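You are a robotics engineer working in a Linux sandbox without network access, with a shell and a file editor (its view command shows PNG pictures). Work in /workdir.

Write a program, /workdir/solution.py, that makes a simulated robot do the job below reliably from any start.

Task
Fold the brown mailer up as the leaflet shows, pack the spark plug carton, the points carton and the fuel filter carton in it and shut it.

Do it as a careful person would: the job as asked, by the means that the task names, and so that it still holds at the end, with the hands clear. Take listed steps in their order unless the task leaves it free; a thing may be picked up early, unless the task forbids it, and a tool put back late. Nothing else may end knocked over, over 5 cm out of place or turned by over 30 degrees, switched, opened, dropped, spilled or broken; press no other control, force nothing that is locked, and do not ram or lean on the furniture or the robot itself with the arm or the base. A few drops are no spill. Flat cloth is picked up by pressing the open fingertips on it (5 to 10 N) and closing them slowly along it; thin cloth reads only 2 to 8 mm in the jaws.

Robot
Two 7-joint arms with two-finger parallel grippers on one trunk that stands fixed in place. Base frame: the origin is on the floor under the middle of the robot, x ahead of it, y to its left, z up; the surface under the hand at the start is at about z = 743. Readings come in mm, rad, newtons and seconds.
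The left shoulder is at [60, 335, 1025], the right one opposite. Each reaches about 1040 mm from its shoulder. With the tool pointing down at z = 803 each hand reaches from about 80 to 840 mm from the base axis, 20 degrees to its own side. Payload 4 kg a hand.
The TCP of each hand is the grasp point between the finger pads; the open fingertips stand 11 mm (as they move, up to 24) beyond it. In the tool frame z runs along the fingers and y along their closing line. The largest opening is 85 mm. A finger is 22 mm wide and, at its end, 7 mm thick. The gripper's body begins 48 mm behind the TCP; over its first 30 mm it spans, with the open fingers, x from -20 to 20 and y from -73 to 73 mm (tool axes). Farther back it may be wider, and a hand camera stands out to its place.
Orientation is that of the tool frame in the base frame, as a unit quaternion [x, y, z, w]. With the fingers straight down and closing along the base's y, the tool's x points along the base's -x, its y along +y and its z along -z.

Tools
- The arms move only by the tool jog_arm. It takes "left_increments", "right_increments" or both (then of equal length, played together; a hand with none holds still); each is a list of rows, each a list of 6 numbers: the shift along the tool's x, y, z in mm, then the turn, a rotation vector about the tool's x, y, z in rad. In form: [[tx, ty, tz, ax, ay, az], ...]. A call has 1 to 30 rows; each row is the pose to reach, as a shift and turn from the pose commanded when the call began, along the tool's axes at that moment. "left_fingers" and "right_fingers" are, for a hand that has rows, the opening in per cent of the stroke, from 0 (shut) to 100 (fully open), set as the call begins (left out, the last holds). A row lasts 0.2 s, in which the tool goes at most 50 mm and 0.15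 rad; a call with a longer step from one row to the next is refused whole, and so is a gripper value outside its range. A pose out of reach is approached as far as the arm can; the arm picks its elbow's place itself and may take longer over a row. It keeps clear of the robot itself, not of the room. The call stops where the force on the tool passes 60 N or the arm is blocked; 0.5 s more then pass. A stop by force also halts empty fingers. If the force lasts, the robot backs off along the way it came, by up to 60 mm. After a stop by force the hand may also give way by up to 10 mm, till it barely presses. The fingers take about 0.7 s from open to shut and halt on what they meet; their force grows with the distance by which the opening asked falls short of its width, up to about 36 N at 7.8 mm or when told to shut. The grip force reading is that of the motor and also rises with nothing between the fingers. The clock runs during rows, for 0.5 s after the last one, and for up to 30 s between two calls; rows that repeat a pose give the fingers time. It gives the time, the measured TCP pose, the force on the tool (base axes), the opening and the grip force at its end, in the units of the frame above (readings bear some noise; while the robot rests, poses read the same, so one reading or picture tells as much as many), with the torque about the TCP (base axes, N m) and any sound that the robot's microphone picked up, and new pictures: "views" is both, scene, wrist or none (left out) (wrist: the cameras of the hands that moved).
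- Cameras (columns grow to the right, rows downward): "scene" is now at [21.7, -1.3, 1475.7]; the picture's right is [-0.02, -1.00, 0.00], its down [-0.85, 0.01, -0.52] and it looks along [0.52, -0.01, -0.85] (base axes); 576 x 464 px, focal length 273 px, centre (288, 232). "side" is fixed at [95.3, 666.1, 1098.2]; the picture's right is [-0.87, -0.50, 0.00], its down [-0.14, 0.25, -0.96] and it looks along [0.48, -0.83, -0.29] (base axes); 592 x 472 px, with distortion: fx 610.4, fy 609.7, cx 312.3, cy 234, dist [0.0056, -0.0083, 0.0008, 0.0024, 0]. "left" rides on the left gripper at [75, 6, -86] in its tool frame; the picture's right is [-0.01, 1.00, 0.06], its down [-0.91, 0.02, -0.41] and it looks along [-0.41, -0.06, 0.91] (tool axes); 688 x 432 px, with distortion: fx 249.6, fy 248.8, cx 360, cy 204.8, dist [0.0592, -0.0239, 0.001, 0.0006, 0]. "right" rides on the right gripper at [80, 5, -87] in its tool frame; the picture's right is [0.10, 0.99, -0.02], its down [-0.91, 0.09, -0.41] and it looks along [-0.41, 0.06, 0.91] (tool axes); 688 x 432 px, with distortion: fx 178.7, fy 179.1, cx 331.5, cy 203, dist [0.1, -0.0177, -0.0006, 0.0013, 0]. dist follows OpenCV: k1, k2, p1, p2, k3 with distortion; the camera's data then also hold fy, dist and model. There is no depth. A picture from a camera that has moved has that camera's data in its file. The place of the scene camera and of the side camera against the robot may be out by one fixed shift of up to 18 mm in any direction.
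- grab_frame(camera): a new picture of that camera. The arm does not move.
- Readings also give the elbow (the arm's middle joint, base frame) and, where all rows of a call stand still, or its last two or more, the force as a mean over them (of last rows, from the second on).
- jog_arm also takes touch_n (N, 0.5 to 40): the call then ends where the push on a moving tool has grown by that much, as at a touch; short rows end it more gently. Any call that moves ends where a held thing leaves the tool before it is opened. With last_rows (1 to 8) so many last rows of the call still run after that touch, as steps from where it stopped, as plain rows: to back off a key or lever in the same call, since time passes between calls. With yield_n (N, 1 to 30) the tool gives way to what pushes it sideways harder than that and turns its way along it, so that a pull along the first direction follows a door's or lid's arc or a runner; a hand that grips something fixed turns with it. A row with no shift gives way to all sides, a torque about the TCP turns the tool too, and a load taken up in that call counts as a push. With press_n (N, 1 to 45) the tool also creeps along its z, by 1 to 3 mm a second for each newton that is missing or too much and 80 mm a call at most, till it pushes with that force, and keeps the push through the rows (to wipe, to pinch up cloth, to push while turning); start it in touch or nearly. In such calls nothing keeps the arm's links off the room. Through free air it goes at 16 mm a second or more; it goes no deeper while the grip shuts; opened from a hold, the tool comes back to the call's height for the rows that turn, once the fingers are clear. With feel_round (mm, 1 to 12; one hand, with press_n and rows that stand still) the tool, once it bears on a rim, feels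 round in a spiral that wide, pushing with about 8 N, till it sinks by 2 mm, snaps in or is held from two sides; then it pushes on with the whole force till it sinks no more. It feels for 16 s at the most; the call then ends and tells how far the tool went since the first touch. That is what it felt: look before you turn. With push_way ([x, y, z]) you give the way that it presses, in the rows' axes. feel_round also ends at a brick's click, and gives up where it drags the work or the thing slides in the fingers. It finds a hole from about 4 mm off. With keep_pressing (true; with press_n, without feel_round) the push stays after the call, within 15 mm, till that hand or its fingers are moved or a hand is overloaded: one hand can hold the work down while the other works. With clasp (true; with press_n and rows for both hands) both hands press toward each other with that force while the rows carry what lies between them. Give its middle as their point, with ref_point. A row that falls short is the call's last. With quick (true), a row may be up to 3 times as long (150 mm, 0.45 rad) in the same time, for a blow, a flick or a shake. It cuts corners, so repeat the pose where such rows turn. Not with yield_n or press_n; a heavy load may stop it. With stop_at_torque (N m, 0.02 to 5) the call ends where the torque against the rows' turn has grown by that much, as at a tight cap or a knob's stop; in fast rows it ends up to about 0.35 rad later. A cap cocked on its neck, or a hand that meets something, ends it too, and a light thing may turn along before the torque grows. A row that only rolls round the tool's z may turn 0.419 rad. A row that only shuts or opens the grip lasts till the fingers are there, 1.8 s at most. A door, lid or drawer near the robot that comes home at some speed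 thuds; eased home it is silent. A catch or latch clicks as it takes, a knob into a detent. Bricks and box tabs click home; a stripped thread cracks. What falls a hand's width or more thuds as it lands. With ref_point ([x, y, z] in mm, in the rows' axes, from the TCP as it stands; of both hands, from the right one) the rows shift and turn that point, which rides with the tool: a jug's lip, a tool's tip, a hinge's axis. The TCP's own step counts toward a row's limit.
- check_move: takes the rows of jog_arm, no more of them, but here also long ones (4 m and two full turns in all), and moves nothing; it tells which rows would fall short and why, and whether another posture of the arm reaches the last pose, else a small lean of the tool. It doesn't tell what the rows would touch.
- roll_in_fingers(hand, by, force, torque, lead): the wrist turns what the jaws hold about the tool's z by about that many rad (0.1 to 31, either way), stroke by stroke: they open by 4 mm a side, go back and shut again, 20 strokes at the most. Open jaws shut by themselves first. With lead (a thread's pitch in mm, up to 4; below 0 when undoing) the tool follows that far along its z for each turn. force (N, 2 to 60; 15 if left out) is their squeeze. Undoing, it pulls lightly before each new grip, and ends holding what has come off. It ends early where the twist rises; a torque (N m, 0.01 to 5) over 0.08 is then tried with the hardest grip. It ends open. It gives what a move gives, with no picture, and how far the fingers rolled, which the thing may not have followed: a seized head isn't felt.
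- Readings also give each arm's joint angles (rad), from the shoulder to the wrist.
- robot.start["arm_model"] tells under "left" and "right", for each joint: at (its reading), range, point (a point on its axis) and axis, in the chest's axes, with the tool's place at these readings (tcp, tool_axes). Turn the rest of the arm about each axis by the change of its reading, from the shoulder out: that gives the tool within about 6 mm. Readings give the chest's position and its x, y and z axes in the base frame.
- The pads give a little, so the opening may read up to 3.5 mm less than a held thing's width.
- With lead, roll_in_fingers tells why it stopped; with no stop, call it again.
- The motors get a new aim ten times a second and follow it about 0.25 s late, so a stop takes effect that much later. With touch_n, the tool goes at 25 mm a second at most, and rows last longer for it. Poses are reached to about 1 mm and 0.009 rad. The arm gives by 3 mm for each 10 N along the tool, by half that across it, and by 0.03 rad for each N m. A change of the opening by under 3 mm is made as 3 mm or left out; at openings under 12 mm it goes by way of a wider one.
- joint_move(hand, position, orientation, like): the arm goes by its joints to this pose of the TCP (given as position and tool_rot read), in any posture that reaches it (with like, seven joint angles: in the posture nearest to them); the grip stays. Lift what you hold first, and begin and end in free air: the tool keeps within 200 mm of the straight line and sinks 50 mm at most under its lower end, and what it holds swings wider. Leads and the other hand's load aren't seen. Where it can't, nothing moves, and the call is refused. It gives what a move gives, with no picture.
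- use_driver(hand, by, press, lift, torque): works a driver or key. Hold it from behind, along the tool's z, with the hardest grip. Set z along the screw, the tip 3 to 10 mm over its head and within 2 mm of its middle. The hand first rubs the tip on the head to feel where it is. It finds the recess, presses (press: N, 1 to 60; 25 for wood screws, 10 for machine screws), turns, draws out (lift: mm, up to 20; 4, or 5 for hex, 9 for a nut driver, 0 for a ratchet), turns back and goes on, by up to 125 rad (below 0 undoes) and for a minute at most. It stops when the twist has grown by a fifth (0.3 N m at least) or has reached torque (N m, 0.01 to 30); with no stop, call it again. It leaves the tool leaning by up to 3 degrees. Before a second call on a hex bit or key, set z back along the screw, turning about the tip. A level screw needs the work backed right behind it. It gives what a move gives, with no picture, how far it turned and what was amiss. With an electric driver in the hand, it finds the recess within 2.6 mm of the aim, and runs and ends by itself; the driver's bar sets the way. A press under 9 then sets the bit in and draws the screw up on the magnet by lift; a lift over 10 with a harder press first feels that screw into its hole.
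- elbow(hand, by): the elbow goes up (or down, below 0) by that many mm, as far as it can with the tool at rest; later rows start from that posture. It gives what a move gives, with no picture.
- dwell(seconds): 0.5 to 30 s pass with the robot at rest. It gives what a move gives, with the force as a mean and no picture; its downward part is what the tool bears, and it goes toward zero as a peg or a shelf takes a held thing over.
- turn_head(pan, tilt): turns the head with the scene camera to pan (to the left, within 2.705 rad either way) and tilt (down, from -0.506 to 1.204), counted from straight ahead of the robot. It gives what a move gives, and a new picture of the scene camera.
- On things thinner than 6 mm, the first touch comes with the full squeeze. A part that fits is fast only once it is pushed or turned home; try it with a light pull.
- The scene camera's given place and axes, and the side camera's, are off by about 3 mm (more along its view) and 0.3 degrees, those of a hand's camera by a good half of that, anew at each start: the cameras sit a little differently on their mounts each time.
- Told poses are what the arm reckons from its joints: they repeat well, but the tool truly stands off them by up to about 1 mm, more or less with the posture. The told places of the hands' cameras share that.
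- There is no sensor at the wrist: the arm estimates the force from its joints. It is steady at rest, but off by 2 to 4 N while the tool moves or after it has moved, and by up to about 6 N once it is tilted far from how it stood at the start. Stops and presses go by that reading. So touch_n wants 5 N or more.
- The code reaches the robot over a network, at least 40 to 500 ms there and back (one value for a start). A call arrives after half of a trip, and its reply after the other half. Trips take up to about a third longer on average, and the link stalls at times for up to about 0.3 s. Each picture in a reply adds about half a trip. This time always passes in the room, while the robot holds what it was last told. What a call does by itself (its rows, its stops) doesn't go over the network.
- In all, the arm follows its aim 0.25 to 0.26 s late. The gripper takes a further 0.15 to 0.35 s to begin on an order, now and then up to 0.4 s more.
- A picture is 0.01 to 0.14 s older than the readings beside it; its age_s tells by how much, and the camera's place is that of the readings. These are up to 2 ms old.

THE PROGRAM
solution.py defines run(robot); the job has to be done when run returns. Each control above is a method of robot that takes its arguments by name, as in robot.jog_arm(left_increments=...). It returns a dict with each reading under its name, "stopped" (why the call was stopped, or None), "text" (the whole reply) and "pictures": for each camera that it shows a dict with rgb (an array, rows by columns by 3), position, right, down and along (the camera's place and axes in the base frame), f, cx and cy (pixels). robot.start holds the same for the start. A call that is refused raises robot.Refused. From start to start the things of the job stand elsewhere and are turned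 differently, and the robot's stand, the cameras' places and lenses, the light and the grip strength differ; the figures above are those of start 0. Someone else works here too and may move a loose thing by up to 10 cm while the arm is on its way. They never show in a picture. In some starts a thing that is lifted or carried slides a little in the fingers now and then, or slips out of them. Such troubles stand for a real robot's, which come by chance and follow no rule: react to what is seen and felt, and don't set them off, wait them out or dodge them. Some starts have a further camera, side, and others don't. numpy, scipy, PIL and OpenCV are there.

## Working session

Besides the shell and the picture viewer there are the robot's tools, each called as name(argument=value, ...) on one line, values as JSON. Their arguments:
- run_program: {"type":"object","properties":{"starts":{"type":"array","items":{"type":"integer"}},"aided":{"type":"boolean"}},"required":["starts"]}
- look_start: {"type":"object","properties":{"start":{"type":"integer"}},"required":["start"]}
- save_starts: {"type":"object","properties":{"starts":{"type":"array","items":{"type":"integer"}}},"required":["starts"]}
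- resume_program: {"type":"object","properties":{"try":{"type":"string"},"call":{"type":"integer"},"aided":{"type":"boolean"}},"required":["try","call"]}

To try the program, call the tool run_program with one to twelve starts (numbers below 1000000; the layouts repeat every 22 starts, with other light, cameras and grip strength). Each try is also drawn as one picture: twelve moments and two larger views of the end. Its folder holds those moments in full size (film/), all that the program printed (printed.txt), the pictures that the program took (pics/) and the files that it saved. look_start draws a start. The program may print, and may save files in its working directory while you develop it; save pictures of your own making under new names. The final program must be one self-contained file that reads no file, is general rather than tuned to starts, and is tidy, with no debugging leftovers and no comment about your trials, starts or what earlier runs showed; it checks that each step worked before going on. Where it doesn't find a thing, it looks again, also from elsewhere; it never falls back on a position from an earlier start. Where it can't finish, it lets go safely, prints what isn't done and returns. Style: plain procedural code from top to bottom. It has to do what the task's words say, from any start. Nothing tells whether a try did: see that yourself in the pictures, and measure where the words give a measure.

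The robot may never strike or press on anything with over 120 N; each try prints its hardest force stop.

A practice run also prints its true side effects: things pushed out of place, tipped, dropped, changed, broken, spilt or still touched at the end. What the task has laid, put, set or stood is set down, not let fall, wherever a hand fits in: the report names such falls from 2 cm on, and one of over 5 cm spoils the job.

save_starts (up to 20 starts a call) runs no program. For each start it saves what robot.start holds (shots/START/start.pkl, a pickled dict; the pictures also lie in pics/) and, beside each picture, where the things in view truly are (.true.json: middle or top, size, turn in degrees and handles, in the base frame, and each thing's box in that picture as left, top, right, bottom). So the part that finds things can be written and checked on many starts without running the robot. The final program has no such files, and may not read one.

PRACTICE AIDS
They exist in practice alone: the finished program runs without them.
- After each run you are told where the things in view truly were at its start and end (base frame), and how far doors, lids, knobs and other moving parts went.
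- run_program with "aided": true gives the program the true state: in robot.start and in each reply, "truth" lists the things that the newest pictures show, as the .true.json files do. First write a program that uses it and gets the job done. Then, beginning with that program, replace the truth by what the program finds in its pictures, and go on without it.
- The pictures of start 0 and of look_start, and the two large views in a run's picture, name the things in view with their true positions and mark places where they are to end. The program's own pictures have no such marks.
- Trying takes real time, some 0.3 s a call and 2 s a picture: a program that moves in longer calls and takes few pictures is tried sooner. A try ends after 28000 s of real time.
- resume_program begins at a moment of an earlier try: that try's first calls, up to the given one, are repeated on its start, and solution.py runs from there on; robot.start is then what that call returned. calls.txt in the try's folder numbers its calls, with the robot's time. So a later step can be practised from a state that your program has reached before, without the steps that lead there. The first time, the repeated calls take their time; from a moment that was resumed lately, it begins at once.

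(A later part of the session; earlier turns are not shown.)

```bash
cd /workdir && cat p/2_vision.py
```

```text
# ---------------------------------------------------------------- shapes of the things

CARD = 3.0  # its thickness; the creases lie half way through it
FLOOR_X, FLOOR_Y = 98.2, 56.5  # half the floor, to the creases
WALL = 58.0
LID_X, LID_LENGTH = 87.0, 109.6
EAR_X = 95.0

# Usual length, width and height; the true ones are measured.
CARTON_SIZE = {"spark plug": (88, 25, 25), "points": (55, 41, 24), "fuel filter": (70, 36, 25)}


def rectangle(x0, x1, y0, y1):
    return [(x0, y0), (x1, y0), (x1, y1), (x0, y1)]


def slab(outline, height):
    return np.array([(x, y, z) for z in (0, height) for x, y in outline], float)


def blank_panels():
    """name: (parent, a point of the crease, its axis, the sense of folding in, outline when flat)."""
    tuck = [(82, 224), (82, 256), (76, 270), (62, 276)]
    ear = np.array([(95, 59.5), (147, 59.5), (147, 96), (122, 111), (95, 112)])
    wing = np.array([(87, 118), (102, 122), (117, 134), (136, 164), (136, 202), (87, 218)])
    inner = np.array([(163.1, -54), (219, -51), (222, -30), (222, 30), (219, 51), (163.1, 54)])
    panels = {
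        "floor": (None, (0, 0), "x", 1, rectangle(-FLOOR_X, FLOOR_X, -FLOOR_Y, FLOOR_Y)),
        "front": ("floor", (0, -FLOOR_Y), "x", -1, rectangle(-EAR_X, EAR_X, -114.5, -FLOOR_Y)),
        "back": ("floor", (0, FLOOR_Y), "x", 1, rectangle(-EAR_X, EAR_X, FLOOR_Y, 114.4)),
        "lid": ("back", (0, 114.4), "x", 1, rectangle(-LID_X, LID_X, 114.4, 224)),
        "tuck": ("lid", (0, 224), "x", 1, tuck + [(-x, y) for x, y in tuck]),
    }
    for side in HAND:
        x0, x1, x2 = side * FLOOR_X, side * 156.3, side * 163.1
        panels["front ear", side] = ("front", (side * EAR_X, 0), "y", -side, ear * (side, -1))
        panels["back ear", side] = ("back", (side * EAR_X, 0), "y", -side, ear * (side, 1))
        panels["wing", side] = ("lid", (side * LID_X, 0), "y", -side, wing * (side, 1))
        panels["outer", side] = ("floor", (x0, 0), "y", -side, rectangle(x0, x1, -58, 58))
        panels["top", side] = (("outer", side), (x1, 0), "y", -side, rectangle(x1, x2, -56, 56))
        panels["inner", side] = (("top", side), (x2, 0), "y", -side, inner * (side, 1))
    return panels


PANELS = blank_panels()


def mailer_solids(mailer):
    """The corners of every panel in the base frame, for the mailer's place and its fold angles."""
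    frames = {None: pose((mailer["x"], mailer["y"], mailer["z"]), rotation("z", mailer["yaw"]))}
    solids = []
    for name, (parent, point, axis, sense, outline) in PANELS.items():
        crease, matrix = np.array([*point, CARD / 2]), rotation(axis, sense * mailer.get(name, 0))
        frames[name] = frames[parent] @ pose(crease - matrix @ crease, matrix)
        solids.append(transform(frames[name], slab(outline, CARD)))
    return solids


def carton_solids(carton):
    x, y = carton["length"] / 2, carton["width"] / 2
    corners = slab(rectangle(-x, x, -y, y), carton["height"])
    return [transform(on_table(carton["x"], carton["y"], carton["yaw"]), corners)]


# ---------------------------------------------------------------- seeing

MAP_STEP = 4
MAP = np.dstack(np.meshgrid(np.arange(40, 1280, MAP_STEP), np.arange(-860, 860, MAP_STEP), indexing="ij"))


def project(view, points):
    seen = local(view["frame"], points)
    return seen[..., :2] / np.maximum(seen[..., 2:], 5) * view["focal"] + view["centre"]


def from_above(view, image, height=0):
    """An image of that view, laid onto the map of the table at some height over it."""
    points = np.dstack([MAP, np.full(MAP.shape[:2], state["mailer"]["z"] + height)])
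    return cv2.remap(np.float32(image), np.float32(project(view, points)), None, cv2.INTER_LINEAR)


def table_colour(view, colour):
    """The table is the greenest of what lies in front of the robot."""
    ahead = (np.abs(MAP[..., 0] - 650) < 200) & (np.abs(MAP[..., 1]) < 480)
    samples = from_above(view, cv2.blur(colour, (5, 5)))[ahead]
    samples = samples[samples[:, 2] > np.log(50)]
    if len(samples) < 200:
        raise RuntimeError("the table is not in view")
    middle = np.median(samples[samples[:, 0] <= np.percentile(samples[:, 0], 15)], axis=0)
    for _ in range(3):
        middle = np.median(samples[np.linalg.norm(samples[:, :2] - middle[:2], axis=1) < 0.1], axis=0)
    return middle


def make_view(camera, picture):
    """Undistort a picture, and tell how much redder, bluer and lighter than the table each pixel is."""
    fx, fy, cx, cy = picture["f"], picture.get("fy", picture["f"]), picture["cx"], picture["cy"]
    rgb = np.ascontiguousarray(picture["rgb"])
    if picture.get("dist") is not None:
        rgb = cv2.undistort(rgb, np.array([[fx, 0, cx], [0, fy, cy], [0, 0, 1.0]]), np.array(picture["dist"], float))
    axes = np.array([picture["right"], picture["down"], picture["along"]]).T
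    view = {"frame": pose(picture["position"], axes), "focal": (fx, fy), "centre": (cx, cy)}
    red, green, blue = cv2.split(np.log(cv2.GaussianBlur(np.float32(rgb), (0, 0), 0.7) + 4))
    colour = np.dstack([red - green, blue - green, green])
    if camera not in state["table colour"]:
        state["table colour"][camera] = table_colour(view, colour)
    view["red"], view["blue"], view["light"] = cv2.split(colour - state["table colour"][camera])
    view["lit"] = rgb.max(axis=2) > 22
    return view


def look(*cameras):
    return [make_view(camera, state["robot"].grab_frame(camera=camera)["pictures"][camera]) for camera in cameras]


def ramp(values, zero, one):
    return np.clip((values - zero) / (one - zero), 0, 1)


def is_table(view):
    return ramp(np.hypot(view["red"], view["blue"]), 0.13, 0.06) * view["lit"]


def card_evidence(view):
    """+1 on brown card, -1 on the table and 0 on what may hide either."""
    brown = 0.86 * view["red"] - 0.51 * view["blue"]
    other = 0.51 * view["red"] + 0.86 * view["blue"]
    limit = 0.12 + 0.15 * ramp(brown, 0.2, 0.5)
    return (2 * ramp(brown, 0.08, 0.3) - 1) * ramp(np.abs(other), limit, limit - 0.05) * view["lit"]


def carton_colour(view, name):
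    red, blue = view["red"], view["blue"]
    if name == "spark plug":
        return ramp(-blue - red, 0.1, 0.3) * ramp(red, 0.05, 0.15) * ramp(view["light"], -0.9, -0.6)
    if name == "points":
        return ramp(red + np.minimum(blue, 0), 0.35, 0.6) * view["lit"]
    return ramp(blue - red, 0.2, 0.45) * ramp(blue, 0.15, 0.3) * view["lit"]


def silhouette(view, solids):
    mask = np.zeros(view["red"].shape, np.uint8)
    for corners in solids:
        pixels = np.int32(np.clip(project(view, corners), -3000, 3000) * 16)
        cv2.fillConvexPoly(mask, cv2.convexHull(pixels), 1, cv2.LINE_8, 4)
    return mask


def agreement(views, evidence, solids):
    return sum(float(np.vdot(image, np.float32(silhouette(view, solids)))) for view, image in zip(views, evidence))


def fit_shape(views, evidence, solids_of, guess, steps):
    """Vary the named values of the guess till the shape covers the most evidence."""
    best = agreement(views, evidence, solids_of(guess))
    for scale in (8, 4, 2, 1, 0.5):
        for _ in range(12):
            before = best
            for name, step in steps.items():
                for change in (scale * step, -scale * step):
                    trial = {**guess, name: guess[name] + change}
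                    score = agreement(views, evidence, solids_of(trial))
                    if score > best + 1:
                        best, guess = score, trial
                        break
            if best == before:
                break
    return guess


def draw_on_map(image, solids, origin):
    for corners in solids:
        cells = np.int32(np.round((corners[:, :2] - origin) / MAP_STEP))
        cv2.fillConvexPoly(image, cv2.convexHull(cells[:, ::-1].copy()), 1)


def largest_patch(mask):
    count, labels, stats, _ = cv2.connectedComponentsWithStats(np.uint8(mask))
    return labels == 1 + np.argmax(stats[1:, cv2.CC_STAT_AREA]) if count > 1 else labels > 0


def without_specks(mask, size):
    return cv2.morphologyEx(np.uint8(mask), cv2.MORPH_OPEN, np.ones((size, size), np.uint8)) > 0


def find_table(views):
    """The table's frame (from the middle of its front edge), its half width and the leaflet's foot."""
    bare = np.any([without_specks(from_above(view, cv2.blur(is_table(view), (3, 3))
                                             * (np.abs(view["light"]) < 0.7)) > 0.6, 7) for view in views], axis=0)
    _, labels, stats, _ = cv2.connectedComponentsWithStats(np.uint8(bare))
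    bare &= stats[labels, cv2.CC_STAT_AREA] > 2500
    if not bare.any():
        return False
    centre, (depth, width), yaw = cv2.minAreaRect(np.float32(MAP[bare]))
    if depth > width:
        depth, width, yaw = width, depth, yaw + 90
    table = on_table(*centre, (yaw + 90) % 180 - 90) @ pose((-depth / 2, 0, 0))
    spots = (MAP - table[:2, 3]) @ table[:2, :2]
    card = np.zeros(bare.shape, np.uint8)
    draw_on_map(card, mailer_solids(state["mailer"]), MAP[0, 0])
    behind = (np.abs(spots[..., 0] - 0.7 * depth) < 0.2 * depth) & (np.abs(spots[..., 1]) < 0.25 * width)
    leaflet = spots[largest_patch(without_specks(behind & ~bare & (card == 0), 9))]
    if width < 800 or len(leaflet) < 300:
        return False
    state.update({"table": table, "half width": width / 2,
                  "leaflet": (leaflet[:, 0].min(), leaflet[:, 1].min(), leaflet[:, 1].max())})
    return True


def search_mailer(views):
    """The rough place of the mailer, folded as it now is, anywhere on the table."""
    mailer = state["mailer"]
    evidence = np.clip(sum(from_above(view, card_evidence(view), CARD) for view in views), -1, 1)
    half, best = 75, -np.inf
    for yaw in range(-180, 180, 4):
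        shape = np.zeros((2 * half + 1, 2 * half + 1), np.float32)
        draw_on_map(shape, mailer_solids({**mailer, "x": 0, "y": 0, "yaw": yaw}), -half * MAP_STEP)
        _, score, _, (column, row) = cv2.minMaxLoc(cv2.filter2D(evidence, -1, shape, borderType=cv2.BORDER_CONSTANT))
        if score > best:
            best, found = score, {**mailer, "x": float(MAP[row, column, 0]), "y": float(MAP[row, column, 1]), "yaw": yaw}
    return found


def misfit(views, evidence, solids):
    """The share of what is seen along the shape's outline that speaks against it."""
    wrong = seen = 0.0
    for view, image in zip(views, evidence):
        mask = silhouette(view, solids)
        rim = cv2.morphologyEx(mask, cv2.MORPH_GRADIENT, np.ones((17, 17), np.uint8)) > 0
        votes = np.where(mask, image, -image)[rim]
        wrong, seen = wrong - votes[votes < 0].sum(), seen + np.abs(votes).sum()
    return wrong / seen if seen > 1000 else 1.0


def search_carton(views, name):
    """The rough place of a carton on the table, by its colour, or None."""
    table = state["table"]
    spots = (MAP - table[:2, 3]) @ table[:2, :2]
    within = (np.abs(spots[..., 0] - 300) < 290) & (np.abs(spots[..., 1]) < state["half width"] - 15)
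    colour = sum(from_above(view, carton_colour(view, name), 18) for view in views) * within
    bare = sum(from_above(view, is_table(view), 18) for view in views)
    _, score, _, (column, row) = cv2.minMaxLoc(cv2.GaussianBlur(colour, (0, 0), 4) * (bare < 0.9))
    return np.float64(MAP[row, column]) if score > 0.12 else None
```

```bash
cd /workdir && cat p/3_find.py
```

```text
# ---------------------------------------------------------------- looking round

ELBOW_IN = [0.98, 0.27, 0.92, 2.0, -0.33, 0.48, 0.12]  # keeps an arm off what stands beside the table
ELBOW_UP = [0.25, 0.38, -0.4, 2.04, 0.2, 0.78, 2.0]  # lets the hand turn its camera to the robot


def take_posture(side, target, posture):
    state["readings"] = state["robot"].joint_move(
        hand=HAND[side], position=target[:3, 3].tolist(),
        orientation=Rotation.from_matrix(target[:3, :3]).as_quat().tolist(), like=posture)
    take_up_error(side)


def survey_pose(side, spread=250):
    return tip_over(560, side * spread + 0.6 * state["table"][1, 3], 230, lean_back=30)


def watch_pose(side):
    return tip(side * 190, 20, 150, 0, 15)


def survey(spread=250):
    move_hands({side: [survey_pose(side, spread)] for side in HAND}, gap=0)
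    take_up_error(*HAND)
    return look("left", "right", "scene")


def fit_mailer(views, folds=(), hand_views=2):
    """Find the mailer's place and the angles of these folds. Tells if the shape matches the views."""
    close = views[:hand_views]
    evidence = [card_evidence(view) for view in close]
    steps = {**{fold: 2 for fold in folds}, "x": 1, "y": 1, "yaw": 0.4}
    if not state["height felt"]:
        steps["z"] = 1
    for lost in (False, True):
        guess = search_mailer(views) if lost else state["mailer"]
        mailer = fit_shape(close, evidence, mailer_solids, guess, steps)
        if misfit(close, evidence, mailer_solids(mailer)) < 0.12:
            state["mailer"] = mailer
            return True
    return False


def find_mailer(folds=()):
    for spread in (250, 130, 350):
        if fit_mailer(survey(spread), folds):
            return
    raise RuntimeError("the mailer is not to be found")


def watch_mailer(*folds):
    """Look at the mailer from close by on both sides, and from farther off if it has gone."""
    move_hands({side: [watch_pose(side)] for side in HAND}, gap=0)
    take_up_error(*HAND)
    if not fit_mailer(look("left", "right"), folds):
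        find_mailer(folds)
        move_hands({side: [watch_pose(side)] for side in HAND})
        fit_mailer(look("left", "right"), folds)


def look_round():
    """Bring the arms into their working posture, and find the table, the leaflet and the blank."""
    pictures = state["readings"]["pictures"]
    views = [make_view(camera, pictures[camera]) for camera in ("left", "right", "scene")]
    state["mailer"] = search_mailer(views)
    state["table"] = np.eye(4)
    find_table(views)
    for side in HAND:
        take_posture(side, survey_pose(side), ELBOW_IN)
    for spread in (250, 130, 350):
        views = survey(spread) + views
        if fit_mailer(views) and find_table(views):
            return views
    raise RuntimeError("the table and the blank are not to be found")


# ---------------------------------------------------------------- handling cartons

SHOULDER_X, SHOULDER_Y = 60, 335
UPRIGHT_REACH = 700  # from under the shoulder, with the fingers straight down
HAND_LENGTH = 334  # from the wrist to the fingertips
GRIP_HEIGHT = 9  # of the fingertips over a carton's bottom


def nearer_side(place):
    return 1 if place[1] > state["work place"][1] else -1


def from_shoulder(side, places):
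    return places - np.array([SHOULDER_X, side * SHOULDER_Y])


def spot_carton(name, views=()):
    place = search_carton(views, name) if views else None
    for spread in (250, 130, 350):
        if place is None:
            place = search_carton(survey(spread), name)
    if place is None:
        raise RuntimeError(f"the {name} carton is not to be found")
    return place


def measure_carton(side, name):
    """The place and size of a carton under that hand's camera, or None."""
    views = look(HAND[side])
    place = search_carton(views, name)
    if place is None:
        return None
    view, other = views[0], np.abs(card_evidence(views[0]))
    label = ramp(view["light"], 0.2, 0.5) * (1 - other)
    carton = np.maximum(carton_colour(view, name), label)
    evidence = [carton - other * (1 - carton)]
    size = dict(zip(("length", "width", "height"), CARTON_SIZE[name]))
    guesses = [{"x": place[0], "y": place[1], "yaw": yaw, **size} for yaw in range(0, 180, 10)]
    guess = max(guesses, key=lambda trial: agreement(views, evidence, carton_solids(trial)))
    steps = {"x": 1, "y": 1, "yaw": 1.5}
    guess = fit_shape(views, evidence, carton_solids, guess, steps)
    return fit_shape(views, evidence, carton_solids, guess, {"length": 0.8, "width": 0.8, **steps})


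def hover_over_carton(name):
    """Bring a hand's camera right over the carton, wherever it now lies."""
    side, height = None, 130
    for _ in range(8):
        x, y = place = state["cartons"][name]
        side = side or nearer_side(place)
        lean = np.clip((x - 450) / 10, 0, 35)
        if height > 100:
            move_hands({side: [survey_pose(side)], -side: [survey_pose(-side)]})
        move(side, tip_over(x - 65 + lean, y, height, gap=FULL_GAP, lean_back=lean), gap=FULL_GAP)
        take_up_error(side)
        carton = measure_carton(side, name)
        if carton is None:
            move(side, shifted(state["aim"][side], z=200 - height))
            state["cartons"][name], side, height = spot_carton(name), None, 130
            continue
        state["cartons"][name] = np.array([carton["x"], carton["y"]])
        if height < 100 and np.linalg.norm(state["cartons"][name] - place) < 15:
            return side, carton
        height = 75
    raise RuntimeError(f"the {name} carton can't be made out")


def grip_heading(side, carton, by_ends):
    """Of the two ways round, the one that suits the wrist and keeps the camera off the leaflet."""
    def cost(heading):
        camera = local(state["table"], [*np.array([carton["x"], carton["y"]]) + 100 * np.array(cos_sin(heading)), 0])
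        room = min(leaflet_distance(camera[:2]), state["half width"] - abs(camera[1]))
        return abs(wrap(heading - 15 * side)) + (70 if room < 10 else 0)

    heading = carton["yaw"] + (90 if by_ends else 0)
    return min(heading, heading + 180, key=cost)


def leaflet_distance(spots):
    front, right, left = state["leaflet"]
    beside = np.maximum(np.maximum(right - spots[..., 1], spots[..., 1] - left), 0)
    return np.hypot(np.maximum(front - spots[..., 0], 0), beside)


def holds_carton(side):
    return reading(side, "grasp_force") > 8 and reading(side, "finger_gap") > 15


def pick_carton(name, by_ends):
    """Grip a carton lightly and lift it a little. Gives the hand and the pose of the grip."""
    for _ in range(4):
        side, carton = hover_over_carton(name)
        size = carton["length" if by_ends else "width"]
        gap = min(size + 20, FULL_GAP)
        away = from_shoulder(side, state["cartons"][name])
        distance, bearing = np.linalg.norm(away), np.degrees(np.arctan2(away[1], away[0]))
        lean = np.degrees(np.arcsin(np.clip((distance - UPRIGHT_REACH - 15) / HAND_LENGTH, 0, 0.65)))
        grip = tip(0, 0, 0, 0, lean, grip_heading(side, carton, by_ends) - bearing, size,
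                   frame=on_table(carton["x"], carton["y"], bearing + 90))
        lowest = 11 * abs(grip[2, 0]) + (gap / 2 + 7) * abs(grip[2, 1])
        grip = shifted(grip, z=max(GRIP_HEIGHT, lowest + 3))
        move(side, shifted(grip, z=65), shifted(grip, z=26), gap=gap)
        take_up_error(side)
        if not move(side, grip, step=5, touch=7):
            for short in (3, 7, 11):
                set_gap(side, size - short)
                if holds_carton(side):
                    break
            move(side, shifted(grip, z=12), step=6)
            if holds_carton(side):
                return side, grip
        set_gap(side, gap)
        move(side, shifted(grip, z=120))
    raise RuntimeError(f"the {name} carton can't be picked up")


def set_down(side, target):
    """Lower what the hand holds till it stands, and let go."""
    move(side, shifted(target, z=-1), step=4, touch=6)
    set_gap(side, reading(side, "finger_gap") + 9)


# ---------------------------------------------------------------- making room

PIVOT = (0, 45, 0)  # the middle of the flat blank
BLANK_RADIUS = 240


def choose_work_place():
    """Within both hands' reach, with the tuck flap over the table's front edge."""
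    table = state["table"]
    middle = transform(table, (200, 0, 0))[1]
    y = middle + np.clip(10 - 0.4 * middle, -20, 60)
    edge = table[0, 3] + (y - 45 - table[1, 3]) * table[0, 1] / table[1, 1]
    return np.array([np.clip(530, edge + 120, edge + 250), y])


def plan_slide():
    """The blank's way to the work place, as x and y of its middle and its yaw."""
    start = np.r_[transform(mailer_frame(), PIVOT)[:2], 90 + wrap(state["mailer"]["yaw"] - 90)]
    end = np.r_[transform(on_table(*state["work place"], 90), PIVOT)[:2], 90]
    if abs(start[2] - 90) < 15:
        return [start, end]
    spot = local(state["table"], [*end[:2], 0])
    spot[0] = min(max(spot[0], 130), state["leaflet"][0] - BLANK_RADIUS - 25)
    spot = transform(state["table"], spot)[:2]
    return [start, np.r_[spot, start[2]], np.r_[spot, 90], end]


def blank_frame(waypoint):
    return on_table(*waypoint) @ pose(-np.array(PIVOT))


def in_the_way(places):
    """Whether a carton there would be met by the sliding blank or by the folding hands."""
    way = plan_slide()
    swept = np.zeros(MAP.shape[:2], np.uint8)
    for start, end in zip(way, way[1:]):
        for waypoint in np.linspace(start, end, 24):
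            x, y = blank_frame(waypoint)[:2, 3]
            draw_on_map(swept, mailer_solids({**state["mailer"], "x": x, "y": y, "yaw": waypoint[2]}), MAP[0, 0])
    hands = [slab(rectangle(-385, 385, -35, 35), 1), slab(rectangle(-305, 305, -150, 150), 1)]
    draw_on_map(swept, [transform(blank_frame(way[-1]), corners) for corners in hands], MAP[0, 0])
    room = cv2.distanceTransform(1 - swept, cv2.DIST_L2, 5) * MAP_STEP
    cells = np.int32((places - MAP[0, 0]) / MAP_STEP)
    return room[cells[..., 0], cells[..., 1]] < 58


def parking_place(side, name):
    spots = (MAP - state["table"][:2, 3]) @ state["table"][:2, :2]
    reach = np.linalg.norm(from_shoulder(side, MAP), axis=2)
    margins = [spots[..., 0] - 70, state["half width"] - 105 - np.abs(spots[..., 1]),
               leaflet_distance(spots) - 100, reach - 300, UPRIGHT_REACH - 10 - reach]
    margins += [np.linalg.norm(MAP - place, axis=2) - 125 for other, place in state["cartons"].items() if other != name]
    cost = np.linalg.norm(MAP - state["cartons"][name], axis=2) + sum(np.minimum(margin, 0) ** 2 for margin in margins)
    cost[in_the_way(MAP) | (side * (MAP[..., 1] - state["work place"][1]) < 0)] = np.inf
    return np.float64(MAP.reshape(-1, 2)[np.argmin(cost)])


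def park_carton(name):
    """Stand a carton where it is out of the way and easily reached."""
    for _ in range(3):
        side, grip = pick_carton(name, by_ends=False)
        place = parking_place(side, name)
        target = pose([*place - state["cartons"][name], 0]) @ grip
        move(side, shifted(grip, z=34), shifted(target, z=34), shifted(target, z=12), step=25)
        carried = holds_carton(side)
        if carried:
            set_down(side, target)
            state["cartons"][name] = place
        move(side, shifted(target, z=120))
        if carried:
            return
    raise RuntimeError(f"the {name} carton keeps slipping")


def clear_work_place(views):
    for name in CARTON_SIZE:
        state["cartons"][name] = spot_carton(name, views)
    for name in sorted(CARTON_SIZE, key=lambda name: -abs(state["cartons"][name][1] - state["work place"][1])):
        if in_the_way(state["cartons"][name]):
            park_carton(name)


def slide_grips(frames):
    """Two points of the blank that keep the hands side by side and within reach all the way."""
    points = [(x, y, 0) for y, xs in ((-85, (-60, 0, 60)), (-30, (-125, -65, 65, 125)), (30, (-125, -65, 65, 125)),
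                                      (85, (-115, 115)), (170, (-55, 0, 55))) for x in xs]
    tracks = {point: np.array([transform(frame, point) for frame in frames]) for point in points}

    def merit(pair):
        left, right = tracks[pair[0]], tracks[pair[1]]
        beyond = max(np.abs(np.r_[left[:, 0], right[:, 0]] - 530).max() - 170, 0)
        return min((left - right)[:, 1].min(), 240) - 3 * beyond - 0.2 * np.linalg.norm(np.mean(pair, 0) - PIVOT)

    return dict(zip(HAND, max(((a, b) for a in points for b in points), key=merit)))


def slide_stroke(way):
    """Press two fingertips on the blank, feeling the table's height, and lead it along the way."""
    waypoints = [way[0]] + [w for a, b in zip(way, way[1:]) for w in np.linspace(a, b, int(abs(b[2] - a[2]) / 8) + 2)[1:]]
    grips = slide_grips([blank_frame(waypoint) for waypoint in waypoints])
    spin = 90 - (way[0][2] + way[-1][2]) / 2

    def paths(waypoints, height):
        return {side: [tip(*grips[side][:2], height, spin=spin, frame=blank_frame(waypoint))
                       for waypoint in waypoints] for side in HAND}

    move_hands(paths(way[:1], 70), gap=0)
    move_hands(paths(way[:1], 16))
    take_up_error(*HAND)
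    if not move_hands(paths(way[:1], -20), step=3, touch=6):
        raise RuntimeError("the table is not felt")
    state["mailer"]["z"] += np.mean([measured_tip(side)[2] for side in HAND]) - CARD
    state["height felt"] = True
    move_hands(paths(way[:1], -2), step=4)
    move_hands(paths(waypoints, -2), step=15)
    move_hands({side: [measured(side)] for side in HAND}, step=4)
    move_hands({side: [shifted(state["aim"][side], z=70)] for side in HAND}, step=15)


def place_blank():
    """Slide the blank to the work place, a quarter turn at a time."""
    for _ in range(8):
        find_mailer()
        way = plan_slide()
        turn = way[-1][2] - way[0][2]
        if state["height felt"] and abs(turn) < 3 and np.linalg.norm(way[-1][:2] - way[0][:2]) < 9:
            return
        if abs(turn) > 90:
            way = way[:2] + [way[1] + (0, 0, 0.55 * turn)]
        slide_stroke(way)
    raise RuntimeError("the blank doesn't slide into place")
```

```bash
cd /workdir && cat p/4_fold.py; echo ------; cat w/dev.py; echo ------; cat w/d.py; echo -----; cat w/s.sh w/g.sh; echo ----; cat w/off.py
```

```text
# ---------------------------------------------------------------- folding the tray

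def hold_down(side, x, y, lean_x, lean_y, spin, force):
    """Pin the mailer's floor to the table with the shut fingers."""
    axes = tip(x, y, 0, lean_x, lean_y, spin)[2, :2]
    contact = tip(x, y, CARD + np.abs(axes) @ (11, 7), lean_x, lean_y, spin)
    move(side, shifted(contact, z=95), shifted(contact, z=12), gap=0)
    take_up_error(side)
    move(side, shifted(contact, z=-0.3 * force[2]), step=6)
    state["holding"][side] = force
    press(side, force)


def let_go(side):
    del state["holding"][side]
    move(side, measured(side), shifted(measured(side), z=10), step=6)
    move(side, shifted(state["aim"][side], z=90))


def require(fold, least, what):
    if state["mailer"][fold] < least:
        raise RuntimeError(f"the {what} doesn't stay folded")


def fold_front_wall():
    """Lift the wall by its edge and press it right over, so that it springs back upright."""
    side = 1 if state["mailer"]["y"] > 0 else -1

    def edge_at(y, z):
        return tip(22 * side, y - 11, z)

    def on_wall(angle):
        y, z = np.interp(angle, [0, 60, 90, 130], [47, 48, 50, 55]) * np.array(cos_sin(angle))
        return edge_at(-FLOOR_Y - y, 0.3 + z)

    hold_down(-side, 0, 35, -30 * side, 0, -90 * side, (0, 7, 38))
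    move(side, tip(80 * side, -133, 90), edge_at(-122, 20))
    take_up_error(side)
    move(side, edge_at(-122, 0.3), step=8)
    move(side, on_wall(0), step=5)
    move(side, *[on_wall(angle) for angle in range(10, 151, 10)], step=8)
    move(side, edge_at(-7, 6), step=4)
    wait(3)
    move(side, edge_at(-5, 40), edge_at(-25, 70), tip(90 * side, -36, 100), step=15)
    let_go(-side)
    state["mailer"].update({"front": 85, ("front ear", 1): -35, ("front ear", -1): -35})
    watch_mailer("front", ("front ear", 1), ("front ear", -1))
    require("front", 60, "front wall")


def fold_back_wall():
    """Raise wall and lid from under the overhanging flap, then press the wall right over."""
    side = -1 if state["mailer"]["y"] > 0 else 1

    def edge_at(y, z, lean=0):
        return tip(45 * side, y, z, 12 * side, lean, 180, edge=(-11, 0))

    def on_wall(angle, radius):
        c, s = cos_sin(angle)
        return edge_at(FLOOR_Y + radius * c, 0.3 + radius * s, 32)

    lift = (219, -55), (217, -25), (212, 5), (203, 40), (188, 75), (165, 110), (135, 143), (100, 170), (55, 190), (10, 197)
    take_posture(side, tip(170 * side, 170, 130, spin=-160 * side), ELBOW_UP)
    hold_down(-side, -35 * side, -25, -12 * side, -10, 0, (0, -3, 32))
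    move(side, edge_at(286, 25))
    take_up_error(side)
    move(side, edge_at(286, -55), step=20)
    move(side, *[edge_at(FLOOR_Y + y, z) for y, z in lift], step=14)
    move(side, on_wall(90, 185), on_wall(86, 120), on_wall(84, 52), step=15)
    move(side, on_wall(100, 52), on_wall(115, 52), on_wall(128, 52), step=8)
    move(side, edge_at(17, 35, 32), edge_at(11, 26, 32), step=5)
    press(side, (0, 4, 42), rounds=5, longest=10)
    for _ in range(4):
        wait(2)
        flat = measured_tip(side)[2] < 19.5
        press(side, (0, 4, 42), rounds=1, longest=8)
        if flat:
            break
    wait(4)
    move(side, tip(*measured_tip(side), 12 * side, 32, 180), on_wall(125, 55), on_wall(90, 55),
         tip(45 * side, 115, 30, 0, 32, 180), tip(175 * side, 105, 30, 0, 22, -175 * side),
         tip(250 * side, 60, 45, spin=-165 * side), step=15)
    move(side, tip(250 * side, -20, 180, spin=-120 * side))
    take_posture(side, survey_pose(side), ELBOW_IN)
    let_go(-side)
    state["mailer"].update({"back": 82, "lid": -32, ("back ear", 1): -35, ("back ear", -1): -35})
    watch_mailer("back", "lid", "front", ("back ear", 1), ("back ear", -1))
    require("back", 60, "back wall")


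def sweep_ear(side, end):
    """Sweep an ear round by its lower edge, far past square. end is -1 in front and +1 behind."""
    tip_corners = np.array([(x, y, z) for x in (-11, 11) for y, z in ((-7, 0), (7, 0), (-13, -7), (13, -7))], float)

    def beside(x, y, z):
        return tip(side * x, end * y, z, 45 * side, 0, 90 * side)

    def on_ear(angle):
        c, s = cos_sin(angle)
        along, push = np.array([side * c, -end * s, 0]), np.array([-side * s, -end * c, 0])
        attitude = (side * np.interp(angle, [0, 90, 150], [45, 28, 5]), -end * np.interp(angle, [30, 120, 160], [0, 5, 16]),
                    side * np.interp(angle, [0, 70], [90, 0]))
        corners = tip_corners @ tip(0, 0, 0, *attitude, frame=np.eye(4))[:3, :3].T
        x, y, _ = ((side * EAR_X, end * FLOOR_Y, 0) + np.interp(angle, [110, 150], [30, 36]) * along
                   - (CARD / 2 + (corners @ push).max()) * push)
        return tip(x, y, 5 - corners[:, 2].min(), *attitude)

    move(side, beside(200, 60, 70), beside(175, 118, 40), beside(150, 118, 14), beside(116, 118, 14))
    move(side, beside(118, 100, 14), *[on_ear(angle) for angle in range(0, 166, 15)], step=10)
    wait(2)
    move(side, *[on_ear(angle) for angle in (150, 130, 110, 90, 65)], beside(150, 25, 20), beside(185, 0, 45), step=12)


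def fold_ears(side):
    hold_down(-side, -30 * side, 0, -30 * side, 0, -90 * side, (0, 0, 35))
    for end in (1, -1):
        sweep_ear(side, end)
    let_go(-side)
    state["mailer"].update({("back ear", side): 88, ("front ear", side): 88})
    watch_mailer("lid", ("back ear", side), ("front ear", side))


def crease_side_wall(side):
    """Bend the inner wall up, then tip the whole wall over and iron the creases of its top."""
    def edge_at(x, z, lean=0):
        return tip(side * x, 0, z, side * lean, 0, 90 * side, edge=(-11, 0))

    def on_inner(angle):
        c, s = cos_sin(angle)
        return edge_at(163 + 47 * c, 0.3 + 50 * s)

    def on_outer(angle, lean):
        c, s = cos_sin(angle)
        return edge_at(FLOOR_X + 77 * c, 1.5 + 77 * s, lean)

    move(side, edge_at(228, 25))
    take_up_error(side)
    move(side, edge_at(228, 0.3), step=8)
    move(side, on_inner(0), step=5)
    move(side, *[on_inner(angle) for angle in (10, 20, 30, 40, 50, 60, 70, 78)], step=8)
    move(side, edge_at(195, 50), edge_at(228, 35, 20), edge_at(228, 18, 42))
    move(side, edge_at(174, 17, 42), on_outer(25, 40), on_outer(40, 35), on_outer(55, 28), on_outer(70, 20),
         on_outer(85, 10), edge_at(88, 77), step=10)
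    move(side, *[edge_at(x, z) for x, z in ((79, 68), (74, 62), (70, 57), (72, 50), (75, 42))], step=3)
    move(side, edge_at(76, 62), edge_at(80, 75), edge_at(110, 90), edge_at(160, 95), step=15)


def lock_side_wall(side):
    """Raise the creased wall in the open hand, pinch it round the ears and press the tabs home."""
    def on_outer(angle, lean):
        c, s = cos_sin(angle)
        return tip(side * (FLOOR_X + 50 * c + 2 * s), 0, 1.5 + 50 * s - 2 * c, side * lean, gap=46, edge=(0, -23 * side))

    def astride(z, gap=0):
        return tip(side * min(100.5 - gap / 2, 94.8), 0, z, gap=gap)

    move(side, shifted(on_outer(50, 42), x=75 * side, z=35), shifted(on_outer(50, 42), x=60 * side, z=2), gap=46)
    move(side, on_outer(50, 42), on_outer(65, 38), on_outer(80, 27), on_outer(89, 17), astride(44, 46), step=8)
    move(side, astride(41, 28), step=4, gap=28)
    move(side, astride(7, 20), step=6, gap=20)
    move(side, *[astride(6)] * 3, gap=0)
    squeeze(side, astride(6), 10.5)
    for _ in range(3):
        set_gap(side, 14)
        move(side, astride(24, 14), step=6)
        move(side, *[astride(24)] * 3, gap=0)
        squeeze(side, astride(24), 10.5)
        move(side, astride(-2), step=3)
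        clicked = "click" in state["readings"]["text"]
        move(side, astride(measured_tip(side)[2]), step=5)
        if clicked:
            break
    set_gap(side, 22)
    move(side, astride(75, 22))
    return clicked


def fold_side_wall(side):
    hold_down(-side, -22 * side, 0, -30 * side, 0, -90 * side, (-7 * side, 0, 36))
    crease_side_wall(side)
    if not lock_side_wall(side):
        raise RuntimeError("a side wall's tabs don't click home")
    move(side, *[tip(93 * side, 0, 68)] * 3, gap=0)
    move(side, tip(93 * side, 0, 46), step=4)
    move(side, tip(93 * side, 0, 75), step=8)
    let_go(-side)
    state["mailer"].update({(fold, side): 90 for fold in ("front ear", "back ear", "outer", "top", "inner")})
    state["mailer"].update({"front": 89, "back": 89})
    watch_mailer("lid", ("outer", side))
    require(("outer", side), 80, "side wall")


# ---------------------------------------------------------------- folding the lid's flaps

def lid_opening():
    """0 when shut, 90 when upright."""
    return 180 - state["mailer"]["back"] - state["mailer"]["lid"]


def fold_wing(side):
    """Roll the wing forward in the fingers, then pinch it flat on the lid so that it stays square."""
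    lid = mailer_frame() @ pose((0, FLOOR_Y, WALL + CARD / 2), rotation("x", -12))

    def on_wing(angle, radius=36, behind=0):
        c, s = cos_sin(angle)
        return tip(side * (LID_X + radius * c), behind - radius * s, 66, spin=side * (90 - angle), frame=lid)

    def astride(roll, gap, x=-8, behind=2, lean=0):
        corner = tip(side * (LID_X + x), behind, 74, spin=-side * roll, frame=lid) @ pose((0, 0, tip_length(0)))
        return corner @ pose((0, 0, 0), rotation("y", lean)) @ pose((-11, -side * gap / 2, -tip_length(gap)))

    behind = 80 * np.tan(np.radians(lid_opening() - 102))
    hold_down(-side, -35 * side, -15, -12 * side, -10, 0, (0, 0, 25))
    move(side, on_wing(0, 85, behind), gap=65)
    take_up_error(side)
    move(side, on_wing(0, 36, behind), on_wing(0), step=15)
    squeeze(side, on_wing(0), 5)
    move(side, *[on_wing(angle) for angle in (15, 30, 45, 60, 75, 92, 92, 75, 55)])
    set_gap(side, 30)
    move(side, on_wing(55, 80), on_wing(40, 100))
    move(side, astride(20, 52, 55, 20), astride(20, 52, 45, behind + 35), astride(20, 52, -8, behind + 35), gap=52)
    move(side, astride(20, 52), step=10)
    for roll, gap, x, lean in ((45, 46, -10, 8), (65, 40, -16, 20), (90, 34, -30, 30), (90, 28, -38, 30)):
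        move(side, astride(roll, gap, x, 2, lean), step=8, gap=gap)
    squeeze(side, astride(90, 8, -38, 2, 30), 11)
    wait(2)
    move(side, *[astride(90, 28, -38, 2, 30)] * 3, gap=28)
    move(side, astride(90, 28, -24, 2, 30), astride(65, 28, -8, 2, 20), astride(45, 28, 0, 4, 8),
         astride(40, 28, 30, 30), step=12)
    let_go(-side)
    move(-side, tip(-150 * side, -30, 130))
    state["mailer"]["wing", side] = 96
    watch_mailer("lid", ("wing", side))


def lid_point(opening, tuck=0, distance=0, off=0):
    """Y and Z of a point that far down the tuck flap from its crease, off its outer face."""
    (c, s), (c2, s2) = cos_sin(opening), cos_sin(opening - tuck)
    return np.array([FLOOR_Y - LID_LENGTH * c - distance * c2 + off * s2,
                     WALL + CARD / 2 + LID_LENGTH * s + distance * s2 + off * c2])


def fold_tuck():
    """Take the flap by its end and bend it in while leading the lid back."""
    def on_tuck(opening, tuck, distance=16):
        return tip(-25, *lid_point(opening, tuck, distance), -12, opening - tuck - 90, -90)

    start = min(lid_opening() - 3, 130)
    hold_down(1, 35, -15, 12, -10, 0, (0, 0, 25))
    move(-1, tip(-170, 110, 230, -5, 10), on_tuck(start, 0, 80), gap=FULL_GAP)
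    take_up_error(-1)
    move(-1, on_tuck(start, 0), step=15)
    squeeze(-1, on_tuck(start, 0), 5)
    move(-1, *[on_tuck(*angles) for angles in np.linspace((start, 0), (175, 115), 9)], step=15)
    wait(2)
    move(-1, *[on_tuck(*angles) for angles in np.linspace((175, 115), (130, 65), 6)], step=15)
    set_gap(-1, 30)
    move(-1, on_tuck(130, 65, 75), step=15)
    move(-1, tip(-190, 50, 230, -8, 0, -70))
    let_go(1)
    move(1, tip(150, -30, 130))
    state["mailer"].update({"tuck": 64, "lid": -40})
    watch_mailer("lid", "tuck")
    require("tuck", 35, "tuck flap")


# ---------------------------------------------------------------- packing and shutting

# X and Y in the mailer, the hand's lean that keeps its knuckles off the wall, and if held by its ends.
PACKING = {"spark plug": (-55, 4, 12, False), "fuel filter": (16, -21, 0, True), "points": (16, 26, 0, True)}


def pack_carton(name):
    x, y, lean, by_ends = PACKING[name]
    for _ in range(4):
        place = state["cartons"][name]
        if np.linalg.norm(from_shoulder(nearer_side(place), place)) > UPRIGHT_REACH + 15:
            park_carton(name)
        side, grip = pick_carton(name, by_ends)
        gap = reading(side, "finger_gap")
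        move(side, shifted(grip, z=100), step=25)
        move_hands({side: [tip(side * 200, -10, 110, gap=gap)], -side: [watch_pose(-side)]}, step=30)
        if not fit_mailer(look("left", "right"), ["lid"]):
            raise RuntimeError("the mailer is not to be found")
        target = tip(x, y, CARD + GRIP_HEIGHT + gap / 2 * cos_sin(lean)[1], lean, gap=gap)
        move(side, shifted(target, z=90), step=25)
        if holds_carton(side):
            take_up_error(side)
            set_down(side, target)
            move(side, state["aim"][side] @ pose((0, 0, -90)), step=15)
        set_gap(side, FULL_GAP)
        carton = measure_carton(side, name)
        move(side, tip(side * 200, -10, 130))
        if carton and np.all(np.abs(local(mailer_frame(), carton_solids(carton)[0])[:, :2]) < (80, 58)):
            return
    raise RuntimeError(f"the {name} carton doesn't get into the mailer")


def shut_lid():
    """Swing the lid down, steer the tuck flap in between the open fingers and press the lid home."""
    def behind_lid(opening):
        return tip(-15, *lid_point(opening) + (13, -20), -8, 10, -90)

    def on_lid(opening, distance, gap, lean):
        return tip(-15, *lid_point(opening, 0, -distance, CARD / 2), -8, lean, -90, gap, edge=(0, gap / 2))

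    def astride(opening, tuck):
        y, z = lid_point(opening, tuck, 29, CARD / 2) - lid_point(opening, 0, -40, CARD / 2)
        return on_lid(opening, 40, np.hypot(y, z), np.degrees(np.arctan2(z, -y))), np.hypot(y, z)

    on_wall = tip(93.5, -10, 63, 20, 0, 90, edge=(-11, 0))
    move(1, shifted(on_wall, x=40, z=60), shifted(on_wall, z=10))
    take_up_error(1)
    move(1, shifted(on_wall, z=-9), step=5)
    state["holding"][1] = (0, 0, 32)
    press(1, state["holding"][1])
    start = behind_lid(lid_opening() + 25)
    move(-1, tip(-190, 150, 200, -8, 10, -60), shifted(start, x=-130, z=20), start)
    take_up_error(-1)
    move(-1, *[behind_lid(opening) for opening in np.linspace(lid_opening() + 10, 90, 5)],
         *[shifted(on_lid(opening, distance, 0, 10), y=7) for opening, distance in ((75, 26), (60, 32), (45, 38), (33, 40))],
         step=12)
    for gap in (20, 40, 58):
        move(-1, on_lid(33, 40, gap, 15), step=4, gap=gap)
    for tuck in (70, 95, 116):
        target, gap = astride(33, tuck)
        move(-1, target, step=4, gap=gap)
    move(-1, astride(28, 116)[0], astride(21, 114)[0], step=5)
    move(-1, on_lid(21, 40, 54, -10), step=4, gap=54)
    move(-1, on_lid(12, 40, 54, 0), on_lid(5, 40, 54, 5), step=5)
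    move(-1, on_lid(5, 40, 20, 8), step=4, gap=20)
    move(-1, on_lid(5, 30, 0, 5), step=4, gap=0)
    move(-1, on_lid(2, 12, 0, 0), on_lid(-5, 12, 0, 0), step=4)
    wait(2)
    move(-1, on_lid(20, 12, 0, 0), step=5)
    let_go(1)
    state["mailer"].update({"lid": 90, "tuck": 90})
    watch_mailer("lid")
    require("lid", 84, "lid")


# ---------------------------------------------------------------- the job

def make_room():
    views = look_round()
    state["work place"] = choose_work_place()
    clear_work_place(views)
    place_blank()
    watch_mailer()


JOB = [("lay the blank ready", make_room), ("fold the front wall", fold_front_wall), ("fold the back wall", fold_back_wall),
       ("fold the first ears", fold_ears, -1), ("fold the other ears", fold_ears, 1),
       ("fold the first side wall", fold_side_wall, 1), ("fold the other side wall", fold_side_wall, -1),
       ("fold the first wing", fold_wing, 1), ("fold the other wing", fold_wing, -1), ("fold the tuck flap", fold_tuck),
       *[(f"pack the {name} carton", pack_carton, name) for name in CARTON_SIZE], ("shut the lid", shut_lid)]


def begin(robot):
    state.clear()
    state.update({"robot": robot, "readings": robot.start, "aim": {}, "holding": {}, "table colour": {}, "cartons": {},
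                  "mailer": {"x": 530.0, "y": 0.0, "z": 743.0, "yaw": 90.0}, "height felt": False})
    take_up_error(*HAND)


def run(robot):
    begin(robot)
    for number, (_, step, *arguments) in enumerate(JOB):
        try:
            step(*arguments)
        except (RuntimeError, robot.Refused) as trouble:
            print(f"Stopped, as {trouble}. Not done: " + ", ".join(what for what, *_ in JOB[number:]) + ".")
            return
    print("The mailer is folded, packed and shut.")
------


# ======== dev hooks
import pickle, base64, sys, traceback, time
LOG = open('log.txt', 'w'); SUM = open('sum.txt', 'w'); D = {'n': 0, 'T': {}, 'seen': {}, 'ext': []}
def log(*a): print(*a, file=LOG, flush=True)
def say(*a): log('##', *a); print(*a, file=SUM, flush=True)
def fmt(v): return ','.join(str(int(round(x))) for x in v)
def short(n):
    for a, b in {'left ': 'L', 'right ': 'R', 'brown mailer ': '', ' wall': '', 'wall ': '', 'front ear': 'fe', 'back ear': 'be', 'lid wing': 'wing', ' flap': ''}.items(): n = n.replace(a, b)
    return n
def key(k): return k if isinstance(k, str) else 'RL'[k[1] < 0] + {'front ear': 'fe', 'back ear': 'be'}.get(k[0], k[0])
def changes(r):
    out = []
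    for t in r.get('truth', []):
        n = short(t['name']); D['T'][n] = t
        if 'now' in t:
            if abs(t['now'] - D['seen'].get(n, 0)) > 1.5: D['seen'][n] = t['now']; out.append(f"{n}={t['now']:.0f}")
        elif 'centre' in t:
            v = np.r_[t['centre'], t['yaw'], t['tilt']]
            if np.abs(v - D['seen'].get(n, 0)).max() > 1.5: D['seen'][n] = v; out.append(f"{n[:1] if n[0] != 'b' else ''}[{fmt(v)}]")
    return ' '.join(out)
class Proxy:
    def __init__(s, r): s.r = r; s.start = r.start; s.Refused = r.Refused; changes(r.start)
    def __getattr__(s, name):
        def call(**k):
            r = getattr(s.r, name)(**k); D['n'] += 1; keep = state['readings']
            f = sys._getframe(1)
            while f.f_code.co_name in ('move', 'move_hands', 'set_gap', 'wait', '<listcomp>', 'look'): f = f.f_back
            o = f"{D['n']} {f.f_code.co_name[:9]}:{f.f_lineno}"
            if name != 'grab_frame':
                state['readings'] = r
                for sd, h in HAND.items():
                    if h + '_increments' in k or name != 'jog_arm':
                        o += f" {h[0]}({fmt(measured_tip(sd))}) F({fmt(felt_force(sd))})" + (f" g{r[h+'_finger_gap']:.0f}/{r[h+'_grasp_force']:.0f}" if r[h + '_finger_gap'] > 1 else '')
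                        q = np.array(r[h + '_joint angles']); rg = np.array(RANGE); m = np.minimum(q - rg[:, 0], rg[:, 1] - q)
                        o += ''.join(f' J{i+1}={q[i]:.2f}' for i in range(7) if m[i] < 0.15) + (f" EL{r[h+'_elbow'][1]:.0f}" if abs(r[h + '_elbow'][1]) > 370 else '')
                        D['ext'].append((sd, r[h + '_elbow'][1], m))
                state['readings'] = keep
                o += ' ' + ' | '.join(l for l in r['text'].split('\n') if not l.startswith(('t:', 'left_', 'right_', 'chest', 'head', 'left joints', 'right joints', 'stops so far'))).replace('the force on the tool changed by as much as was asked; the commanded pose now lies on the row\'s line, as far along as the tool got', 'TOUCH').replace('the held thing left the tool; the commanded pose is now the measured one', 'LEFT')[:200]
            c = changes(r)
            if name != 'grab_frame' or c: log(o, c)
            return r
        return call
RANGE = [[-3.054, 3.054], [-2.199, 2.199], [-3.054, 3.054], [0.035, 2.531], [-3.054, 3.054], [-2.042, 2.042], [-3.054, 3.054]]
_fit = fit_mailer
def fit_mailer(views, folds=(), *a, **k):
    before = dict(state['mailer']); ok = _fit(views, folds, *a, **k); m = state['mailer']; t = D['T'].get('brown mailer')
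    FITS.append((D['n'], before, folds, dict(m), {n: dict(v) for n, v in D['T'].items()}, dict(state['table colour'])))
    pickle.dump(FITS, open('fits.pkl', 'wb'))
    o = ('' if ok else 'NOFIT ')
    if t: o += f"err({m['x']-t['centre'][0]:.1f},{m['y']-t['centre'][1]:.1f},{m['z']-t['foot_top_z'][0]:.1f},{wrap(m['yaw']-t['yaw']):.1f}) " + ' '.join(f"{key(f)}={m[f]:.0f}/{D['T'].get(key(f), {}).get('now', 999):.0f}" for f in folds)
    else: o += f"at({m['x']:.1f},{m['y']:.1f},{m['z']:.1f},{m['yaw']:.1f}) " + ' '.join(f"{key(f)}={m[f]:.0f}" for f in folds)
    log('   fit', o); D['fit'] = o
    return ok
FITS = []
_mc = measure_carton
def measure_carton(side, name, *a, **k):
    c = _mc(side, name, *a, **k); t = D['T'].get(name + ' carton')
    if c and t: log('   carton', name, f"err({c['x']-t['centre'][0]:.1f},{c['y']-t['centre'][1]:.1f},{(c['yaw']-t['yaw']+90)%180-90:.1f}) size {c['length']:.1f},{c['width']:.1f} / {t['size']}")
    else: log('   carton', name, c and {k: round(float(v), 1) for k, v in c.items()})
    return c
def snap(*cams):
    for c in cams:
        try: state['robot'].grab_frame(camera=c)
        except Exception: pass
def run(robot):
    begin(Proxy(robot)); first = 0
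    if RESUME:
        first, D['n'], saved = pickle.loads(base64.b64decode(RESUME)); state.update(saved)
    for number, (what, step, *arguments) in list(enumerate(JOB))[first:LAST]:
        pickle.dump((number, D['n'], {k: v for k, v in state.items() if k not in ('robot', 'readings')}), open(f'step{number}.pkl', 'wb'))
        n0 = D['n']; D['ext'] = []; D['fit'] = ''; bad = ''; log('-----', number, what)
        try: step(*arguments)
        except Exception as e:
            bad = 'FAILED ' + (str(e)[:150] if isinstance(e, (RuntimeError, robot.Refused)) else traceback.format_exc()[-600:]); snap('side', 'scene')
        o = ''
        for sd in HAND:
            E = [e for e in D['ext'] if e[0] == sd]
            if E:
                m = np.min([e[2] for e in E], 0); el = max(sd * e[1] for e in E)
                o += (f" {HAND[sd][0]}EL{el:.0f}" if el > 370 else '') + ''.join(f" {HAND[sd][0]}J{i+1}:{v:.2f}" for i, v in enumerate(m) if v < 0.12)
        say(f"{number}@{n0}", what.replace('fold the ', '')[:16] + o, D['fit'], bad)
        if bad: break
------
# d.py [last] [run step] : dev build
import sys,glob,base64,pickle
a=sys.argv[1:]; last=int(a[0]) if a else 99; res=None
if len(a)>1:
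    d=f"/workdir/runs/{int(a[1]):03d}_start{a[2]}"; b=open(f'{d}/step{a[3]}.pkl','rb').read(); res=base64.b64encode(b).decode(); print(d.split('/')[-1],'call',pickle.loads(b)[1])
s=''.join(open(f).read() for f in sorted(glob.glob('/workdir/p/*.py')))
open('/workdir/solution.py','w').write(s+open('/workdir/w/dev.py').read()+f'RESUME={res!r}\nLAST={last}\n')
-----
# s.sh n : summaries of the last n runs
for d in $(ls -d /workdir/runs/* | tail -${1:-1}); do echo "== $(basename $d)"; cat $d/sum.txt; done
# g.sh run start step : log of that step
awk "/^-----/{p=(\$2==$3)} p" /workdir/runs/$(printf %03d $1)_start$2/log.txt
----
import pickle,sys,time,glob,json
exec(''.join(open(f).read() for f in sorted(glob.glob('/workdir/p/*.py'))))
def key(k): return k if isinstance(k, str) else 'RL'[k[1] < 0] + {'front ear': 'fe', 'back ear': 'be'}.get(k[0], k[0])
def load(f):
    p=json.load(open(f[:-4]+'.json')); p['rgb']=cv2.imread(f)[:,:,::-1]; return p
def pics(d,n):
    """the last left and right pictures taken up to call n"""
    calls=[l.split() for l in open(d+'/calls.txt') if l[0].isdigit()]; k=sum(c[-1]=='grab_frame' and int(c[0])<=n for c in calls)
    F=[f for f in sorted(glob.glob(d+'/pics/*.png')) if not f.split('/')[-1].startswith('000')]
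    k-=sum(c[-1]=='grab_frame' for c in calls)-len(F)
    return [[f for f in F[:k] if f.endswith(c+'.png')][-1] for c in ('left','right')]
def case(d,i):
    n,before,folds,after,T,tc=pickle.load(open(d+'/fits.pkl','rb'))[i]
    state.update({'mailer':dict(before),'table colour':tc,'height felt':True})
    F=pics(d,n); V=[make_view(c,load(f)) for c,f in zip(('left','right'),F)]
    for v,f in zip(V,F):
        p=load(f); v['bgr']=cv2.undistort(cv2.imread(f),np.array([[p['f'],0,p['cx']],[0,p['fy'],p['cy']],[0,0,1]]),np.array(p['dist']))
    t=T['brown mailer']; true={'x':t['centre'][0],'y':t['centre'][1],'z':after['z'],'yaw':t['yaw'],**{k:T[key(k)]['now'] if key(k) in T else after.get(k,0) for k in PANELS if k!='floor'}}
    return V,folds,after,true
def show(V,m,ev=None):
    rows=[]
    for v in V:
        e=card_evidence(v); a=v['bgr'].copy(); b=np.dstack([e*0,np.clip(-e,0,1)*160,np.clip(e,0,1)*220]).astype(np.uint8)
        c,_=cv2.findContours(silhouette(v,mailer_solids(m)),cv2.RETR_LIST,cv2.CHAIN_APPROX_NONE); cv2.drawContours(b,c,-1,(255,255,255),1)
        rows.append(np.vstack([a,b]))
    return np.hstack(rows)
if __name__=='__main__': exec(sys.argv[1])
```

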